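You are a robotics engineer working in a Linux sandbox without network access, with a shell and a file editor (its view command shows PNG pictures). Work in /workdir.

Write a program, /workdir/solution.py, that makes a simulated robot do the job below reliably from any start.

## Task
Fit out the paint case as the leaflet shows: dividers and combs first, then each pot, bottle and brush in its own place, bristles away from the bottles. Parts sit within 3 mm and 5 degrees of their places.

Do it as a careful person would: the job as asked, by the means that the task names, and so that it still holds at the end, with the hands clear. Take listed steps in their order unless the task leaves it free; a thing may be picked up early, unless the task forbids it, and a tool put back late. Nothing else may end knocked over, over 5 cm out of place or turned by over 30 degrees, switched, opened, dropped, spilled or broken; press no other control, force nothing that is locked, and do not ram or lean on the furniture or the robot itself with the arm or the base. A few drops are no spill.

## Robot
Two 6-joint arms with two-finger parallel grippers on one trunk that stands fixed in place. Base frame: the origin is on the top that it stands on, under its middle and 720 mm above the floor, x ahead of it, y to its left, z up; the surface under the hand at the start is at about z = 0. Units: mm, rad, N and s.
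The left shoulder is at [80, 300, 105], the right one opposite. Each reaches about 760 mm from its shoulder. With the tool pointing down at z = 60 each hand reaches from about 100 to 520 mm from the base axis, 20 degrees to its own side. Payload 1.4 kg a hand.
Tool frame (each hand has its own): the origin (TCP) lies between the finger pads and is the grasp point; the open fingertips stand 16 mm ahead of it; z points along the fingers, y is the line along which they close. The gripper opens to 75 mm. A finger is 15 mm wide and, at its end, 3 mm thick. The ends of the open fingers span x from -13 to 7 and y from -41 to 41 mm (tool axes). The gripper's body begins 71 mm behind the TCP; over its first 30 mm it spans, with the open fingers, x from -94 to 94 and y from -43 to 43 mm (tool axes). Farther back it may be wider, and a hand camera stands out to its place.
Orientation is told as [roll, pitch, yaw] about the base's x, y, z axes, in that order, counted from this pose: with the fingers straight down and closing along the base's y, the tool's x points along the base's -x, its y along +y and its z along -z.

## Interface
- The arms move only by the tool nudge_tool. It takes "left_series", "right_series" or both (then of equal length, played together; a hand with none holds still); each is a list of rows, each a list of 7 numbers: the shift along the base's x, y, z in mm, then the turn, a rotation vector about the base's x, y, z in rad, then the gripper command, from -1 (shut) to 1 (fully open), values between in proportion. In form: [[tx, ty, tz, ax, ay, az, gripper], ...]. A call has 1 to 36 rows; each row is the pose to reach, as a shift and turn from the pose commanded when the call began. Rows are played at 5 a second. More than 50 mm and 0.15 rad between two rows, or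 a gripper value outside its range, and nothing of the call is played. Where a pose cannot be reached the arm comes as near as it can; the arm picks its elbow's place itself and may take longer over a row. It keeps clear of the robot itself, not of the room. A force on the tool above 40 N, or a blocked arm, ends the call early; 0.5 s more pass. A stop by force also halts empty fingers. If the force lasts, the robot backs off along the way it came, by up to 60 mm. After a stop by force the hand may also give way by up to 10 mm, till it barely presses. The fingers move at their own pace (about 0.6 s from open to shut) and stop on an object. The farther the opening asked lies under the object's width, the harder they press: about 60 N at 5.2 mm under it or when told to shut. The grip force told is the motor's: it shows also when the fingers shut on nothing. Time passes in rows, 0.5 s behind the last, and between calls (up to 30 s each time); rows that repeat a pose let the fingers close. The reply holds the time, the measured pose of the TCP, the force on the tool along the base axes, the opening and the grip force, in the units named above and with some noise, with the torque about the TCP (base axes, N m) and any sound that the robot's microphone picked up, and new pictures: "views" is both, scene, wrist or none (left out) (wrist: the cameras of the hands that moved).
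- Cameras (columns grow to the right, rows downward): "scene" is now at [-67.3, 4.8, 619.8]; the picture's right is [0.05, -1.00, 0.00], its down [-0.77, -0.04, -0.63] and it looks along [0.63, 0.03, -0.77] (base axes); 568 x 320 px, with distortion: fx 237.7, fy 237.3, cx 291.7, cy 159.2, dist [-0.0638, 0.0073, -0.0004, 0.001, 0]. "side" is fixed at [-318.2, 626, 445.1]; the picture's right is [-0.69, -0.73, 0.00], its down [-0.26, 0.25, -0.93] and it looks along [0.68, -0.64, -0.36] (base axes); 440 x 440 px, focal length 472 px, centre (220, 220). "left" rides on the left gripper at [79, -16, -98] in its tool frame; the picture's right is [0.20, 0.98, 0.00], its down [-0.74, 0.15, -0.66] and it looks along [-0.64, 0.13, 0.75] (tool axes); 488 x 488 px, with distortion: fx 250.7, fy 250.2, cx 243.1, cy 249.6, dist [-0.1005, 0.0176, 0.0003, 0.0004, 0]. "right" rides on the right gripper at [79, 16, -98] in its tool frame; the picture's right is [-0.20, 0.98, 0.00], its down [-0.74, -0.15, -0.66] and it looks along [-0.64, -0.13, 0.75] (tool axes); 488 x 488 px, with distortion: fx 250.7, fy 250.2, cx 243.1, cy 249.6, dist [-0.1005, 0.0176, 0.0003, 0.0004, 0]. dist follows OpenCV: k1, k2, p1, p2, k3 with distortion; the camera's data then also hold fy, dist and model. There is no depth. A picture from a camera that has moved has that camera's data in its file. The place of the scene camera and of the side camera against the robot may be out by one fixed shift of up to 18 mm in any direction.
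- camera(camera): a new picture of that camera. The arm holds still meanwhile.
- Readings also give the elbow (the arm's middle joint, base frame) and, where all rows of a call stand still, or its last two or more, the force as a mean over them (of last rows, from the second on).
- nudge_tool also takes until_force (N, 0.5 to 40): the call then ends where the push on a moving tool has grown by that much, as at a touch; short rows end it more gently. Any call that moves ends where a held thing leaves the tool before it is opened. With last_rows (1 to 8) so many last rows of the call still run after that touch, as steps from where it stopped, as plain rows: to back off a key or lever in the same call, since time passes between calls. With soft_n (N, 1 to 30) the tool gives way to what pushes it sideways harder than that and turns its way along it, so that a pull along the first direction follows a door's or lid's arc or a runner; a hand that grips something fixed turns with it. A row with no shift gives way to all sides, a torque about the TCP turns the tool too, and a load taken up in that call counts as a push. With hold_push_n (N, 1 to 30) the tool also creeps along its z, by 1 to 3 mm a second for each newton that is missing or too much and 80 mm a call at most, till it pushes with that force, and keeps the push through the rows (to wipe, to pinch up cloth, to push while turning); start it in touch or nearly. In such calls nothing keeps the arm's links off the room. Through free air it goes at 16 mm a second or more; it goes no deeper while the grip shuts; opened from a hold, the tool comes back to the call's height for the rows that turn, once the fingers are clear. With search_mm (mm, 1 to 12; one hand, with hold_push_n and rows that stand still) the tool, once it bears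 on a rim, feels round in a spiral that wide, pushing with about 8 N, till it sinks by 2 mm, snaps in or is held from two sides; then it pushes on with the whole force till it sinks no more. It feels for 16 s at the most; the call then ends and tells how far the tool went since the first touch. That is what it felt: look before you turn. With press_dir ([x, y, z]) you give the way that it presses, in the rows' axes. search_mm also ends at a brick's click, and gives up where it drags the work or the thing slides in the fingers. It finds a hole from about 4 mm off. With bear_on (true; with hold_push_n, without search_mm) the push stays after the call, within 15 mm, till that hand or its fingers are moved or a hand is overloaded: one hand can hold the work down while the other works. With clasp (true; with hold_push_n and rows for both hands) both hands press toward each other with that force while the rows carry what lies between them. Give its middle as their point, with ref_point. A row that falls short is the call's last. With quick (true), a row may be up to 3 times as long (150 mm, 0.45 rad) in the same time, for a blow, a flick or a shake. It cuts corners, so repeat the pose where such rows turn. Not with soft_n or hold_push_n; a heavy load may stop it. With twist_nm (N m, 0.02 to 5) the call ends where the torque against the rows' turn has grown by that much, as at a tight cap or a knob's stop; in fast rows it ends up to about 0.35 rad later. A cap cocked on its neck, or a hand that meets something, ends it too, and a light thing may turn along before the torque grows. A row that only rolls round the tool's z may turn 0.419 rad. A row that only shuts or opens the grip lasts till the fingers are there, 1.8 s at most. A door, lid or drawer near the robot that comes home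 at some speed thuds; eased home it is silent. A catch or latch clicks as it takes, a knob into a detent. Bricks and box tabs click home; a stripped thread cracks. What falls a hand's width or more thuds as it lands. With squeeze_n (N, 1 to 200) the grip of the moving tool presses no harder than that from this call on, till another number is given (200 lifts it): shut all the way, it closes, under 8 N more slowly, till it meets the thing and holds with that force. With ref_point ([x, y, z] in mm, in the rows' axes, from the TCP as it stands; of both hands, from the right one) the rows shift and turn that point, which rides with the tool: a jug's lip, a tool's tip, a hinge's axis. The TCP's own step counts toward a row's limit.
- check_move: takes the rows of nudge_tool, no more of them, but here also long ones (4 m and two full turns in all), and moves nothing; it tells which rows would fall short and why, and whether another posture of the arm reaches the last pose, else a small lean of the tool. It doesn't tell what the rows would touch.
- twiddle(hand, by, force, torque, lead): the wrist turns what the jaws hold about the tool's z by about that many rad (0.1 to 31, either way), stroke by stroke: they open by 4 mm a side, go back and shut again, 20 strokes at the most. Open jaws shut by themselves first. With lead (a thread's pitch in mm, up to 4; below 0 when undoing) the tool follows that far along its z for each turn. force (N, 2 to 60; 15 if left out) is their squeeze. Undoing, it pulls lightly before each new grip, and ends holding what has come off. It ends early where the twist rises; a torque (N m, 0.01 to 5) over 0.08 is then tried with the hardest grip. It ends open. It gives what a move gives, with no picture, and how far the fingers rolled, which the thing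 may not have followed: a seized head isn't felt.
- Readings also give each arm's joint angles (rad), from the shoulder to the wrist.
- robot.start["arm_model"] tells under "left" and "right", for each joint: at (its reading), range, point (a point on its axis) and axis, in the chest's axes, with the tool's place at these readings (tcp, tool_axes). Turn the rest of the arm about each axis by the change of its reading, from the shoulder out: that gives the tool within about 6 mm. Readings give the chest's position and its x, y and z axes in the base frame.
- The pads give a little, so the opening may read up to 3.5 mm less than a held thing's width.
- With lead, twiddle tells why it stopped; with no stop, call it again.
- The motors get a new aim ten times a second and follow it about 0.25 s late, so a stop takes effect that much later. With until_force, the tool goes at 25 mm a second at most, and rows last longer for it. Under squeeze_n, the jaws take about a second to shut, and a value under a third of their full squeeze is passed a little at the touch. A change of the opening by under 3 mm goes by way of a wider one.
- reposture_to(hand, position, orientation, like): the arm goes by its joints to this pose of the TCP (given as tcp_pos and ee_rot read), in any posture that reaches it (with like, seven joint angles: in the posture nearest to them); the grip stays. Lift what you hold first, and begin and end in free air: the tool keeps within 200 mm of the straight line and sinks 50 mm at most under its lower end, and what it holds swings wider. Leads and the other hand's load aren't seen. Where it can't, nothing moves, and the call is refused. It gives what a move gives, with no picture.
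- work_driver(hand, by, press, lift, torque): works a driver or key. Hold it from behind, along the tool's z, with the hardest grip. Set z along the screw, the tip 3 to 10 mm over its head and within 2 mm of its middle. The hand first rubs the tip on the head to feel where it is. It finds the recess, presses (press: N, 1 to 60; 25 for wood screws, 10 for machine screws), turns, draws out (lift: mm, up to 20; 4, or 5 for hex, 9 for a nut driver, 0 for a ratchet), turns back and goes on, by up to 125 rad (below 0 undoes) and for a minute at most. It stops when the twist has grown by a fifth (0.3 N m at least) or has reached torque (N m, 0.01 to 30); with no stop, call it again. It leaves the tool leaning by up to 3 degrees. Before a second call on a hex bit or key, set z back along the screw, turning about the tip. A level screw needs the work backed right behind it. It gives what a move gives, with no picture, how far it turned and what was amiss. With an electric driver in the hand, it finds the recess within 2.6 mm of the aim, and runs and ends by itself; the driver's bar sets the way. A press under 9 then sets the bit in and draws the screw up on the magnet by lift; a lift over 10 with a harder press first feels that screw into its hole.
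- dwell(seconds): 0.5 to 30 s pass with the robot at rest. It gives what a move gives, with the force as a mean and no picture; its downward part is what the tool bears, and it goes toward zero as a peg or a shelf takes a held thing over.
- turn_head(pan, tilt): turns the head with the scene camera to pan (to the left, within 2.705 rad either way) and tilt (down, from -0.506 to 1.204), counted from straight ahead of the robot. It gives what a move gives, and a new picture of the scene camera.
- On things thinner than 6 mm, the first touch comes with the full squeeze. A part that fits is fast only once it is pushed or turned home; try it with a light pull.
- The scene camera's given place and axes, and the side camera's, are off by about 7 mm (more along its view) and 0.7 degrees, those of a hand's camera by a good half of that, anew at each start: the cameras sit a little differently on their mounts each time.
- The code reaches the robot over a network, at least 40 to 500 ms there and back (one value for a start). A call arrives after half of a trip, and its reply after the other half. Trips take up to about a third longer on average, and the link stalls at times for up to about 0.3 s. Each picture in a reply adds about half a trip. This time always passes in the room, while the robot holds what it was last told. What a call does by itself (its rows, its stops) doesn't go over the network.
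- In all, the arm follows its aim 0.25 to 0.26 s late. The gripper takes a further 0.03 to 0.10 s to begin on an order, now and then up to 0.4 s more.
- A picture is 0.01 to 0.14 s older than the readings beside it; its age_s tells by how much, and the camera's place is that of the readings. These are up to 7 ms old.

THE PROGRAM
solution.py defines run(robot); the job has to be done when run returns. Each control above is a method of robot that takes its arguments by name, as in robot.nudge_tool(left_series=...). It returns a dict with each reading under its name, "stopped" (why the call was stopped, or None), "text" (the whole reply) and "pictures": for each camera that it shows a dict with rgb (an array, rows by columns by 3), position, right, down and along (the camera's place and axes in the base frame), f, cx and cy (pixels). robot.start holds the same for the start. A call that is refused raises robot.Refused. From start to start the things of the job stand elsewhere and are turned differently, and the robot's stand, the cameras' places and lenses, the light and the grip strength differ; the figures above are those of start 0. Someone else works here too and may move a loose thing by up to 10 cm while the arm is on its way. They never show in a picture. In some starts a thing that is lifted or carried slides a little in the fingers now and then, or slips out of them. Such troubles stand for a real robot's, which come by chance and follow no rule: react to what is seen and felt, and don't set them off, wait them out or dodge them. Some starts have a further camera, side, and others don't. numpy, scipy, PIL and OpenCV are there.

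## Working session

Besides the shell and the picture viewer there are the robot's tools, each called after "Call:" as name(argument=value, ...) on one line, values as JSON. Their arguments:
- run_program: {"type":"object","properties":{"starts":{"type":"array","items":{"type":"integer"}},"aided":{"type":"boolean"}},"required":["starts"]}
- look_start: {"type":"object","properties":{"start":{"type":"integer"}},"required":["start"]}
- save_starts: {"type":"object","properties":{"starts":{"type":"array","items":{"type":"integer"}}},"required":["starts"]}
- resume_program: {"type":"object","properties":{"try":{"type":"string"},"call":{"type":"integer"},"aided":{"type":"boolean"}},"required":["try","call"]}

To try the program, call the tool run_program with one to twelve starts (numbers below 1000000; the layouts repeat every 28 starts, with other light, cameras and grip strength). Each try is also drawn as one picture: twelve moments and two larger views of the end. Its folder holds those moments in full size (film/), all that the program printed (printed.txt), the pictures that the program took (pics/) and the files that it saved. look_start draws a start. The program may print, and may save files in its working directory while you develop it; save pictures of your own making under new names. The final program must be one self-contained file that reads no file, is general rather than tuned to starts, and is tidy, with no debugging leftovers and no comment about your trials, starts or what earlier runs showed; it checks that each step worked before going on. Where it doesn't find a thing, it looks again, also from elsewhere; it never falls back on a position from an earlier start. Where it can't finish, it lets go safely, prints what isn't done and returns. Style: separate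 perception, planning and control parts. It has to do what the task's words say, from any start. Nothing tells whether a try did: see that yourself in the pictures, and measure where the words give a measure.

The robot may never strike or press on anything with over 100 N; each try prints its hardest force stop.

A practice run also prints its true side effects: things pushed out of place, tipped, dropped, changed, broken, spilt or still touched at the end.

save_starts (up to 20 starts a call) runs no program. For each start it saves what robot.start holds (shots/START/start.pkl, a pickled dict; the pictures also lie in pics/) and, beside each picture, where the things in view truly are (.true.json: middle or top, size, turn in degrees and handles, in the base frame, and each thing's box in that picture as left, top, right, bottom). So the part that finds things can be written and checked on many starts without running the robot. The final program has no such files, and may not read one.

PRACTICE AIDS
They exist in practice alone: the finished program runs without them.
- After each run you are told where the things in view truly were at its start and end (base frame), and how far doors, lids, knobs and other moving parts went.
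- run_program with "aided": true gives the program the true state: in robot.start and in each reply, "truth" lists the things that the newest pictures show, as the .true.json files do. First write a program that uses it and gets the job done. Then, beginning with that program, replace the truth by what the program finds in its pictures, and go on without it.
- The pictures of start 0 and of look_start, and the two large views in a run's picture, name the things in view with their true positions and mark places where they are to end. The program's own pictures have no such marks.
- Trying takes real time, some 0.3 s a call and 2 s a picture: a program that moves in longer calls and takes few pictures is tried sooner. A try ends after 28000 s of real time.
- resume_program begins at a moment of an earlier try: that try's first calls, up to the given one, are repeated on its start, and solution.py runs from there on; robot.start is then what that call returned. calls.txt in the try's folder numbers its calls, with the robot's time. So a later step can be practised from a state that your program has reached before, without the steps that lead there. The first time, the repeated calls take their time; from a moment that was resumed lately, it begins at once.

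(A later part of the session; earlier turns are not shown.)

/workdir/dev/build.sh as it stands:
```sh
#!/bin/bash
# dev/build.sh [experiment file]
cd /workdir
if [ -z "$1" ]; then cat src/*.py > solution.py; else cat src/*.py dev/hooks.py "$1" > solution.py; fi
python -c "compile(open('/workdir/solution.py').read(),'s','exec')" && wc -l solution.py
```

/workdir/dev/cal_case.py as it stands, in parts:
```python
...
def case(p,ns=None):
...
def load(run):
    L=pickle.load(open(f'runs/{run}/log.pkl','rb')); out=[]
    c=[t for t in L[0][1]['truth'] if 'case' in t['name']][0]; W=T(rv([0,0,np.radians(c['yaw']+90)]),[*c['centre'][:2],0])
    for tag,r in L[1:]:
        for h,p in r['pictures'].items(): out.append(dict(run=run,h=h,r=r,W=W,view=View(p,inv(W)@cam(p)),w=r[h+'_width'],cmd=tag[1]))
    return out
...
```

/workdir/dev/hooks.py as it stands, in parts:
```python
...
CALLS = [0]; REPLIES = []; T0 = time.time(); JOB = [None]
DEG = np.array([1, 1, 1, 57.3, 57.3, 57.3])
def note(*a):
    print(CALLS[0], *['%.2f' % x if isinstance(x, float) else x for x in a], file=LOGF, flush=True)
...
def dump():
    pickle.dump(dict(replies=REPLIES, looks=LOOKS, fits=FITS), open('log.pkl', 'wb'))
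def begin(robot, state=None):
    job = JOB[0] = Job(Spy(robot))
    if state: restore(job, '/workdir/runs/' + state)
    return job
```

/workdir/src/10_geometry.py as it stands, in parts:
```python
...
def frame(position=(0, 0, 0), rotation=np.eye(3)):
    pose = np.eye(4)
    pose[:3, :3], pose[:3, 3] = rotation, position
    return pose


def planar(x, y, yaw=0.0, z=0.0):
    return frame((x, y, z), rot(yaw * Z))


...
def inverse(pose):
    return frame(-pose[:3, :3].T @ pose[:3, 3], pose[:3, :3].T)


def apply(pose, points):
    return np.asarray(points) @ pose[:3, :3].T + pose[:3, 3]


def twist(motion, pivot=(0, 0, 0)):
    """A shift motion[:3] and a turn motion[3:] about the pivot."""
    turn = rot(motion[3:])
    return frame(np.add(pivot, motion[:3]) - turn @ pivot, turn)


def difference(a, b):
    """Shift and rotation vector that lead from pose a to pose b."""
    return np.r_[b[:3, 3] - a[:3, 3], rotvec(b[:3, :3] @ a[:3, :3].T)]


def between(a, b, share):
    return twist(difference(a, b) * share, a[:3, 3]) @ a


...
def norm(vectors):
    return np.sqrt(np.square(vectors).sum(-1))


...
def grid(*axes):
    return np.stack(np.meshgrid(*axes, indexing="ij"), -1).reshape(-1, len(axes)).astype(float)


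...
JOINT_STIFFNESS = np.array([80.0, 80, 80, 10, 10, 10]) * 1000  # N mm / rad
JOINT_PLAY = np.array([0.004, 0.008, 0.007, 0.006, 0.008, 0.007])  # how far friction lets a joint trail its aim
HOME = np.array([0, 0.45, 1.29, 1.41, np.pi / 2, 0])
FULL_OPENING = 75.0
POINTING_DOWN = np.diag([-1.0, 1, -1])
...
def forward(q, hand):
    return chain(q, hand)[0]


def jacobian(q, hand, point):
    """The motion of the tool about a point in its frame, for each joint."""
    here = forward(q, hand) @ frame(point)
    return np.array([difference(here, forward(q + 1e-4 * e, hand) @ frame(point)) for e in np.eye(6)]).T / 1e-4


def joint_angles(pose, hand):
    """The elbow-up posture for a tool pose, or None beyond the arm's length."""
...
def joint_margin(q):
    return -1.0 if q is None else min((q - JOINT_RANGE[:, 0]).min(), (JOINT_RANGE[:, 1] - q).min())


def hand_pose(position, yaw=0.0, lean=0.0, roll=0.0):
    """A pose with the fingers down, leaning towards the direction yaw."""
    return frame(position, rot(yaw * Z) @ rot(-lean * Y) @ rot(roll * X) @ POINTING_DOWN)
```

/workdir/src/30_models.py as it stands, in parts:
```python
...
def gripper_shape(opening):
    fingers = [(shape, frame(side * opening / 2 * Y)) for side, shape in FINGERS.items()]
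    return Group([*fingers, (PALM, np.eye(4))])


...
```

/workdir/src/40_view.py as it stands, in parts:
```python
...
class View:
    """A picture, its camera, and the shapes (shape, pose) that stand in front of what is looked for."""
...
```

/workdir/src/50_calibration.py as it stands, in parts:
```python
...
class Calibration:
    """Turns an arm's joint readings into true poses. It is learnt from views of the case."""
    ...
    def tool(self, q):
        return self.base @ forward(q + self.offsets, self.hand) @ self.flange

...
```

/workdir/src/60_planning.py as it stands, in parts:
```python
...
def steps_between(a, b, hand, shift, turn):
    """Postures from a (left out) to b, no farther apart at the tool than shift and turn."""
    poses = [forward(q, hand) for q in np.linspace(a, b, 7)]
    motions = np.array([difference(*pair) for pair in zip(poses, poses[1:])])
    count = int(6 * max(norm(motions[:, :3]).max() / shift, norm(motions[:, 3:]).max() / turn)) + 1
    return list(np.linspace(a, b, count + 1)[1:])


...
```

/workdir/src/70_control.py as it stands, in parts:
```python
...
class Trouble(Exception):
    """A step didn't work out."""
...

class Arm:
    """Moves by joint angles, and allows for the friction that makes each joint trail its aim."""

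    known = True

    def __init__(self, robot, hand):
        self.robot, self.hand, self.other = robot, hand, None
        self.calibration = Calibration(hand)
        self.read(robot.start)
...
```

```bash
cd /workdir && python - <<'EOF'
s=open('src/10_geometry.py').read()
s=s.replace("JOINT_PLAY = np.array([0.004, 0.008, 0.007, 0.006, 0.008, 0.007])","JOINT_PLAY = np.array([4, 9, 5, 4.5, 5.5, 5.5]) / 1000")
open('src/10_geometry.py','w').write(s)
s=open('src/70_control.py').read()
i=s.index('class Arm:')
s=s[:i]+'''SHAKE = np.array([12, 28, 24, 20, 20, 16]) / 1000
FADING = (1, -0.85, 0.7, -0.55, 0.4, -0.2)


class Arm:
    """Moves by joint angles. Its joints are soft springs with friction.

    A fading shake frees them from the friction, and an aim beyond a contact gives a known force.
    """

    known = True

    def __init__(self, robot, hand):
        self.robot, self.hand, self.other = robot, hand, None
        self.calibration = Calibration(hand)
        self.read(robot.start)
        self.aim, self.opening = self.q, FULL_OPENING
        self.sag = np.zeros(6)  # aim less reading, in free air and without friction

    def read(self, reply):
        turn = Rotation.from_euler("xyz", reply[f"{self.hand}_ee_rot"]).as_matrix() @ POINTING_DOWN
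        self.q = joint_angles(frame(reply[f"{self.hand}_tcp_pos"], turn), self.hand)
        if self.q is None:
            self.q = np.delete(reply[f"{self.hand}_joint angles"], 2)
        self.width = reply[f"{self.hand}_width"]

    @property
    def pose(self):
        return self.calibration.tool(self.q)

    def joints(self, tool):
        q = self.calibration.joints(tool)
        if joint_margin(q) < 0.01:
            raise Trouble(f"the {self.hand} arm can't reach")
        return q

    def play(self, aims):
        while len(aims):
            here = forward(self.aim, self.hand)
            motions = np.array([difference(here, forward(q, self.hand)) for q in aims[:36]])
            count = min(len(motions), 1 + np.argmax(np.r_[norm(motions[:, 3:]), np.inf] > 1.2))
            rows = np.c_[motions[:count], np.full(count, 2 * self.opening / FULL_OPENING - 1)]
            reply = self.robot.nudge_tool(**{f"{self.hand}_series": rows.tolist()})
            self.read(reply)
            self.aim, aims = aims[count - 1], aims[count:]
            if reply["stopped"]:
                self.aim = self.q
                raise Trouble(f"the {self.hand} arm was stopped: {reply['stopped']}")

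    def shaken(self, aim, strength=1.0):
        """Aims that swing round an aim and fade, and that move the fingertips as little as can be."""
        swings = grid(*[(-1, 1)] * 6) * SHAKE * strength
        swing = swings[np.argmin(norm(swings @ jacobian(aim, self.hand, 25 * Z)[:3].T))]
        return [aim + share * swing for share in FADING if strength] + [aim]

    def travel(self, route):
        """Goes through postures in free air."""
        corners = [self.aim, *(q + self.sag for q in route)]
        aims = [q for a, b in zip(corners, corners[1:]) for q in steps_between(a, b, self.hand, 44, 0.135)]
        aims = np.array([self.aim, *aims, aims[-1], aims[-1]])
        self.play([*(aims[:-2] + 2 * aims[1:-1] + aims[2:]) / 4])
        if np.abs(route[-1] - self.q).max() > 0.06:
            self.aim = self.q
            raise Trouble(f"the {self.hand} arm fell short")

    def glide(self, tool, pace=12.0, shake=1.0, force=(0, 0, 0), point=(0, 0, 0)):
        """Goes straight to a pose, by pace mm a row, and pulls a point of the tool there with a force."""
        goal = self.joints(tool)
        goal = goal + self.sag + force @ jacobian(goal, self.hand, point)[:3] / JOINT_STIFFNESS
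        start, end = forward(self.aim, self.hand), forward(goal, self.hand)
        motion = difference(start, end)
        count = int(max(norm(motion[:3]), 250 * norm(motion[3:])) / pace) + 1
        lead = JOINT_PLAY * np.clip((goal - self.aim) / 0.008, -1, 1)
        aims = [joint_angles(between(start, end, (k + 1) / count), self.hand) for k in range(count)]
        if any(q is None for q in aims):
            raise Trouble(f"the {self.hand} arm can't reach")
        self.play([*(aims + lead), *self.shaken(goal, shake)])

    def settle(self, tool, within=1.0):
        """Brings the tool to a pose in free air."""
        for _ in range(3):
            self.glide(tool)
            self.sag = self.sag + 0.7 * (self.aim - self.q - self.sag)
            if norm(difference(tool, self.pose) * (1, 1, 0.5, 50, 50, 50)) < within:
                break

    def open_to(self, opening):
        self.opening = opening
        self.play([self.aim] * 2)

    def picture(self):
        reply = self.robot.camera(camera=self.hand)
        return reply["pictures"][self.hand]

    def look(self):
        return View(self.picture(), self.pose @ self.calibration.mount, [(gripper_shape(self.width), self.pose)])
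'''
open('src/70_control.py','w').write(s)
EOF
cat > dev/e1.py <<'EOF'
def run(robot):
    job = begin(robot, '010_start0/state_57.pkl')
    try:
        w = job.world; part = w.parts[0]; arm = part.holder; place = part.places[0]; case = w.case.pose
        part.seat = inverse(hand_pose((-67.5, 0, 28), 0, 0.3)) @ frame((1.5, 0, 0)); note(difference(part.seat, pickle.load(open('/workdir/runs/010_start0/state_57.pkl','rb'))['things']['long divider'][1]['seat']) * DEG)
        N, F = np.array([-139, -2.5, 0]), np.array([139, -2.5, 0])
        def where(tag):
            P = inverse(case) @ part.pose
            note('%-8s' % tag, 'near', apply(P, N) - (39.3, -139, 0), 'far', apply(P, F) - (39.3, 139, 0), 'roll %.3f' % P[2, 1], 'lag', ((arm.aim - arm.q - arm.sag) * 1000).round(0))
        def pose(near, far, dx=0, dy=0, dxf=0, roll=0.14):
            return case @ frame((dx, dy, near - 12)) @ place @ twist(np.array([0, 0, 0, 0, -(far - near) / 278, -dxf / 278]), N) @ twist(np.array([0, 0, 0, roll, 0, 0]), N) @ inverse(part.seat)
        n, f = apply(part.seat, N), apply(part.seat, F); ex, ey = case[:3, 0], case[:3, 1]
        for trial in range(3):
            arm.glide(pose(52, 62, 0, 0, 0, 0), shake=0)
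            arm.settle(pose(48, 60, -3, 2.2, 0)); where('over')
            arm.glide(pose(40.5, 52.5, -3, 2.2), 4, .6); where('touch')
            arm.glide(pose(40.5, 52.5, 0, 0), 2, 0, 1.5 * ex - 1.0 * ey, n); where('push')
            arm.glide(pose(40.5, 52.5, 0, 0), 2, 0.5, 1.5 * ex - 1.0 * ey, n); where('shake')
            arm.glide(pose(40.5, 37, 0.4, -.4, -4), 3, 0.0, -1.0 * ey, n); where('level')
            arm.glide(pose(40.5, 37, 0.4, -.4, 5), 1.5, 0.0, -1.0 * ey, n); where('sweep')
            arm.glide(pose(36, 36, 0.4, 0, 0, 0), 5, 0.6); where('unroll')
            if trial < 2: continue
            arm.glide(pose(24, 24, 0.4, 0, 0, 0), 5, 0.6); where('down')
            arm.glide(pose(9, 9, 0.4, 0, 0, 0), 5, 0.6); where('home')
        arm.look()
    except Exception: traceback.print_exc()
    dump(); print('calls', CALLS[0], 'wall %.0f' % (time.time() - T0))
EOF
dev/build.sh dev/e1.py
```

```text
1540 solution.py
```

Call:
resume_program(try="010_start0", call=57)

```text
start 0: the program ran to its end; ended at 199 s after 30 calls; force stops 0; side effects: pb long is still touched; picture: runs/015_start0/film.png
truly, at the start (base frame, mm): wooden paint case middle [383.0, 7.0, 22.0], turned -88.0 degrees; long divider middle [189.0, 43.0, 20.0], turned -93.0 degrees; short divider middle [426.0, 330.0, 20.0], turned -84.0 degrees; short divider middle [430.0, 294.0, 20.0], turned -84.0 degrees; short divider middle [434.0, 258.0, 20.0], turned -84.0 degrees; short divider middle [438.0, 222.0, 20.0], turned -84.0 degrees; short divider middle [443.0, 187.0, 20.0], turned -84.0 degrees; brush comb middle [111.0, 72.0, 15.0], turned -2.0 degrees; brush comb middle [112.0, -105.0, 15.0], turned 3.0 degrees; red paint pot middle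 [178.0, -274.0, 28.0], turned -89.0 degrees; orange paint pot middle [167.0, -374.0, 28.0], turned 99.0 degrees; yellow paint pot middle [239.0, -142.0, 28.0], turned 76.0 degrees; green paint pot middle [427.0, -404.0, 28.0], turned 171.0 degrees; blue paint pot middle [126.0, -194.0, 28.0], turned 4.0 degrees; purple paint pot middle [345.0, -276.0, 28.0], turned -94.0 degrees; oil bottle middle [436.0, -216.0, 37.0], turned 24.0 degrees
truly, at the end (base frame, mm): wooden paint case middle [383.0, 7.0, 22.0], turned -88.0 degrees; long divider middle [423.0, 2.0, 43.0], turned -89.0 degrees; short divider middle [426.0, 330.0, 20.0], turned -84.0 degrees; short divider middle [430.0, 294.0, 20.0], turned -84.0 degrees; short divider middle [434.0, 258.0, 20.0], turned -84.0 degrees; short divider middle [438.0, 222.0, 20.0], turned -84.0 degrees; short divider middle [443.0, 187.0, 20.0], turned -84.0 degrees; brush comb middle [111.0, 72.0, 15.0], turned -2.0 degrees; brush comb middle [112.0, -105.0, 15.0], turned 3.0 degrees; red paint pot middle [178.0, -274.0, 28.0], turned -89.0 degrees; orange paint pot middle [167.0, -374.0, 28.0], turned 99.0 degrees; yellow paint pot middle [239.0, -142.0, 28.0], turned 76.0 degrees; green paint pot middle [427.0, -404.0, 28.0], turned 171.0 degrees; blue paint pot middle [126.0, -194.0, 28.0], turned 4.0 degrees; purple paint pot middle [345.0, -276.0, 28.0], turned -94.0 degrees; oil bottle middle [436.0, -216.0, 37.0], turned 24.0 degrees
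calls 87 wall 123
```

```bash
cd /workdir && cat runs/015*/log.txt
```

```text
57 [-0.67 -0.18 -1.47 -0.03 -1.43  0.01]
61 over     near [-2.4   2.48 52.16] far [-2.71  2.22 64.03] roll 0.131 lag [-1.  2.  3. -2. -1. -0.]
62 touch    near [-1.81  3.12 39.78] far [-1.75  2.82 52.79] roll 0.134 lag [-0.  1. -4.  9.  1. -1.]
63 push     near [ 0.76  0.57 39.93] far [ 0.43  0.35 51.11] roll 0.138 lag [-10.  -5.   2. -24.  28. -18.]
64 shake    near [ 0.72  0.63 39.53] far [ 0.3   0.31 52.72] roll 0.140 lag [ -7.  -3.  -2. -21.  35. -15.]
65 level    near [-0.71  0.73 41.44] far [-3.18  0.72 41.69] roll 0.143 lag [-2.  6. -2. 16. 31. -2.]
66 sweep    near [-0.49  0.7  41.56] far [ 0.84  0.7  41.68] roll 0.144 lag [-4.  6. -2.  9. 31. 15.]
67 unroll   near [ 0.16  2.28 32.32] far [-0.34  2.27 34.84] roll 0.006 lag [ 0. -6. -4.  9. 11.  0.]
70 over     near [-3.13  2.4  47.54] far [-3.67  2.14 59.51] roll 0.141 lag [-0. -0.  0. -0.  0.  0.]
71 touch    near [-1.95  2.18 42.61] far [-1.12  1.9  55.01] roll 0.131 lag [ 0.  6. -0.  3. -3. -3.]
72 push     near [11.18 -2.91 43.27] far [10.12 -3.1  53.5 ] roll 0.098 lag [-2.  2.  6. -5.  7. -7.]
73 shake    near [11.22 -3.33 43.33] far [ 9.75 -3.52 53.28] roll 0.097 lag [-2.  4.  2. -2.  5. -6.]
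74 level    near [-0.71 -6.61 45.11] far [-3.34 -6.73 37.32] roll 0.142 lag [ 1.  6.  6. -6.  5.  2.]
75 sweep    near [-0.27 -6.88 45.  ] far [ 6.18 -7.07 36.81] roll 0.136 lag [ 1. 11. -2.  1.  1.  1.]
76 unroll   near [ 1.18 -4.36 42.92] far [ 3.  -4.4 38.2] roll -0.015 lag [ -0.  12.   4. -11. -23.  -3.]
78 over     near [-2.95  2.71 47.29] far [-3.04  2.48 58.69] roll 0.142 lag [-0. -2.  2. -1. -0. -0.]
79 touch    near [-3.09  1.89 42.59] far [-2.48  1.59 55.59] roll 0.134 lag [ 1.  9. -6.  4.  1. -2.]
80 push     near [12.43 -4.21 43.64] far [11.59 -4.37 53.27] roll 0.089 lag [-0.  9. -5.  6.  0. -7.]
81 shake    near [11.75 -5.23 42.52] far [10.58 -5.38 51.64] roll 0.093 lag [ 1.  9. -9.  6.  1. -4.]
82 level    near [-0.51 -6.79 46.08] far [-2.99 -6.93 37.65] roll 0.133 lag [-1. 15. -4.  3. -1. -1.]
83 sweep    near [-0.23 -5.84 45.82] far [ 6.2  -6.02 38.15] roll 0.133 lag [-1. 13. -1.  3.  1. -1.]
84 unroll   near [ 0.27 -3.2  42.45] far [ 1.94 -3.22 39.94] roll -0.012 lag [  0.  15.  -0.  -8. -15.  -4.]
85 down     near [ 0.89 -3.5  38.03] far [ 3.39 -3.52 36.09] roll -0.022 lag [  0.  27.  11. -21. -19.  -6.]
86 home     near [ 0.76 -2.14 33.5 ] far [ 3.15 -2.15 33.56] roll -0.036 lag [ -3.  50.  17. -35. -21.  -9.]
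```

```bash
cd /workdir && python - <<'EOF'
s=open('dev/e1.py').read()
i=s.index("        for trial in range(3):"); j=s.index("    except Exception")
s=s[:i]+'''        def shot():
            arm.look(); t = [t for t in REPLIES[-1][3]['truth'] if t['name'] == 'long divider'][0]
            note('     truth', apply(inverse(planar(383, 7, np.radians(2))), t['centre']), t['foot_top_z'], t['tilt'], 'mine', apply(inverse(case) @ part.pose, (0, 0, 15)))
        for trial in range(2):
            arm.glide(pose(52, 62, 0, 0, 0, 0), shake=0)
            arm.settle(pose(48, 60, -3, 2.2, 0)); where('over'); shot()
            arm.glide(pose(38.5, 50.5, -3, 2.2), 4, .6); where('touch'); shot()
            for k in (1, 2, 3):
                arm.glide(pose(38.5, 50.5, -3 + 3 * k, 2.2 - k), 1, 0); where('push'); shot()
'''+s[j:]
open('dev/e1.py','w').write(s)
EOF
dev/build.sh dev/e1.py
```

```text
1536 solution.py
```

Call:
resume_program(try="010_start0", call=57, aided=true)

```text
start 0: the program ran to its end; ended at 159 s after 24 calls; force stops 0; side effects: pb long is still touched; picture: runs/016_start0/film.png
truly, at the start (base frame, mm): wooden paint case middle [383.0, 7.0, 22.0], turned -88.0 degrees; long divider middle [189.0, 43.0, 20.0], turned -93.0 degrees; short divider middle [426.0, 330.0, 20.0], turned -84.0 degrees; short divider middle [430.0, 294.0, 20.0], turned -84.0 degrees; short divider middle [434.0, 258.0, 20.0], turned -84.0 degrees; short divider middle [438.0, 222.0, 20.0], turned -84.0 degrees; short divider middle [443.0, 187.0, 20.0], turned -84.0 degrees; brush comb middle [111.0, 72.0, 15.0], turned -2.0 degrees; brush comb middle [112.0, -105.0, 15.0], turned 3.0 degrees; red paint pot middle [178.0, -274.0, 28.0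], turned -89.0 degrees; orange paint pot middle [167.0, -374.0, 28.0], turned 99.0 degrees; yellow paint pot middle [239.0, -142.0, 28.0], turned 76.0 degrees; green paint pot middle [427.0, -404.0, 28.0], turned 171.0 degrees; blue paint pot middle [126.0, -194.0, 28.0], turned 4.0 degrees; purple paint pot middle [345.0, -276.0, 28.0], turned -94.0 degrees; oil bottle middle [436.0, -216.0, 37.0], turned 24.0 degrees
truly, at the end (base frame, mm): wooden paint case middle [383.0, 7.0, 22.0], turned -88.0 degrees; long divider middle [426.0, 8.0, 65.0], turned -88.0 degrees; short divider middle [426.0, 330.0, 20.0], turned -84.0 degrees; short divider middle [430.0, 294.0, 20.0], turned -84.0 degrees; short divider middle [434.0, 258.0, 20.0], turned -84.0 degrees; short divider middle [438.0, 222.0, 20.0], turned -84.0 degrees; short divider middle [443.0, 187.0, 20.0], turned -84.0 degrees; brush comb middle [111.0, 72.0, 15.0], turned -2.0 degrees; brush comb middle [112.0, -105.0, 15.0], turned 3.0 degrees; red paint pot middle [178.0, -274.0, 28.0], turned -89.0 degrees; orange paint pot middle [167.0, -374.0, 28.0], turned 99.0 degrees; yellow paint pot middle [239.0, -142.0, 28.0], turned 76.0 degrees; green paint pot middle [427.0, -404.0, 28.0], turned 171.0 degrees; blue paint pot middle [126.0, -194.0, 28.0], turned 4.0 degrees; purple paint pot middle [345.0, -276.0, 28.0], turned -94.0 degrees; oil bottle middle [436.0, -216.0, 37.0], turned 24.0 degrees
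calls 81 wall 65
```

```bash
cd /workdir && cat runs/016*/log.txt; python dev/show.py 016 3 5 $(grep truth runs/016*/log.txt | awk '{print $1":290:350:110"}')
```

```text
57 [-0.67 -0.18 -1.47 -0.03 -1.43  0.01]
61 over     near [-2.27  1.39 46.56] far [-2.85  1.16 57.72] roll 0.141 lag [ 0. -1.  0. -0. -1.  1.]
62      truth [37.98 -1.33 67.  ] [47.0, 87.0] 8 mine [36.38  0.66 67.33]
63 touch    near [-1.5   2.86 36.86] far [-2.16  2.6  48.75] roll 0.132 lag [-2.  0. -7. 12. -4.  1.]
64      truth [39.01 -0.36 58.  ] [37.0, 79.0] 8 mine [36.98  2.08 57.99]
65 push     near [-0.83  1.76 40.26] far [-1.54  1.51 51.96] roll 0.136 lag [-3.  6. -3. -0. -3. -1.]
66      truth [39.01 -0.36 61.  ] [41.0, 82.0] 8 mine [37.68  1.   61.3 ]
67 push     near [ 0.04  1.88 41.63] far [-0.3   1.65 52.77] roll 0.138 lag [-8. 10. -4. -3. -4. -7.]
68      truth [40.01 -0.4  62.  ] [42.0, 83.0] 8 mine [38.77  1.15 62.39]
69 push     near [ 0.31  1.31 41.51] far [ 1.54  1.05 53.58] roll 0.149 lag [ -8.   9.  -5.  -9.   4. -13.]
70      truth [40.98 -1.43 63.  ] [42.0, 84.0] 9 mine [39.99  0.52 62.74]
72 over     near [-2.89  2.55 47.99] far [-2.23  2.27 60.47] roll 0.140 lag [ 0. -0.  0.  0.  0. -1.]
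73      truth [37.98 -1.33 70.  ] [49.0, 90.0] 8 mine [36.36  1.73 69.41]
74 touch    near [-1.32  3.03 38.04] far [-1.37  2.75 50.5 ] roll 0.135 lag [-0. -3.  4.  4. -1. -0.]
75      truth [39.01 -0.36 59.  ] [38.0, 80.0] 8 mine [37.51  2.21 59.45]
76 push     near [-1.03  2.55 40.34] far [-1.08  2.27 52.82] roll 0.135 lag [-4.  8. -5.  4. -1. -4.]
77      truth [39.01 -0.36 62.  ] [41.0, 83.0] 8 mine [37.79  1.73 61.76]
78 push     near [ 0.1   2.04 41.94] far [ 0.53  1.76 54.45] roll 0.136 lag [-7. 14. -9.  2. -0. -9.]
79      truth [40.01 -0.4  64.  ] [43.0, 85.0] 8 mine [39.18  1.22 63.38]
80 push     near [ 2.62  1.31 42.99] far [ 3.41  1.02 55.59] roll 0.142 lag [ -6.   9.   3. -10.   3. -10.]
81      truth [43.01 -0.5  65.  ] [44.0, 86.0] 9 mine [41.97  0.48 64.48]
```

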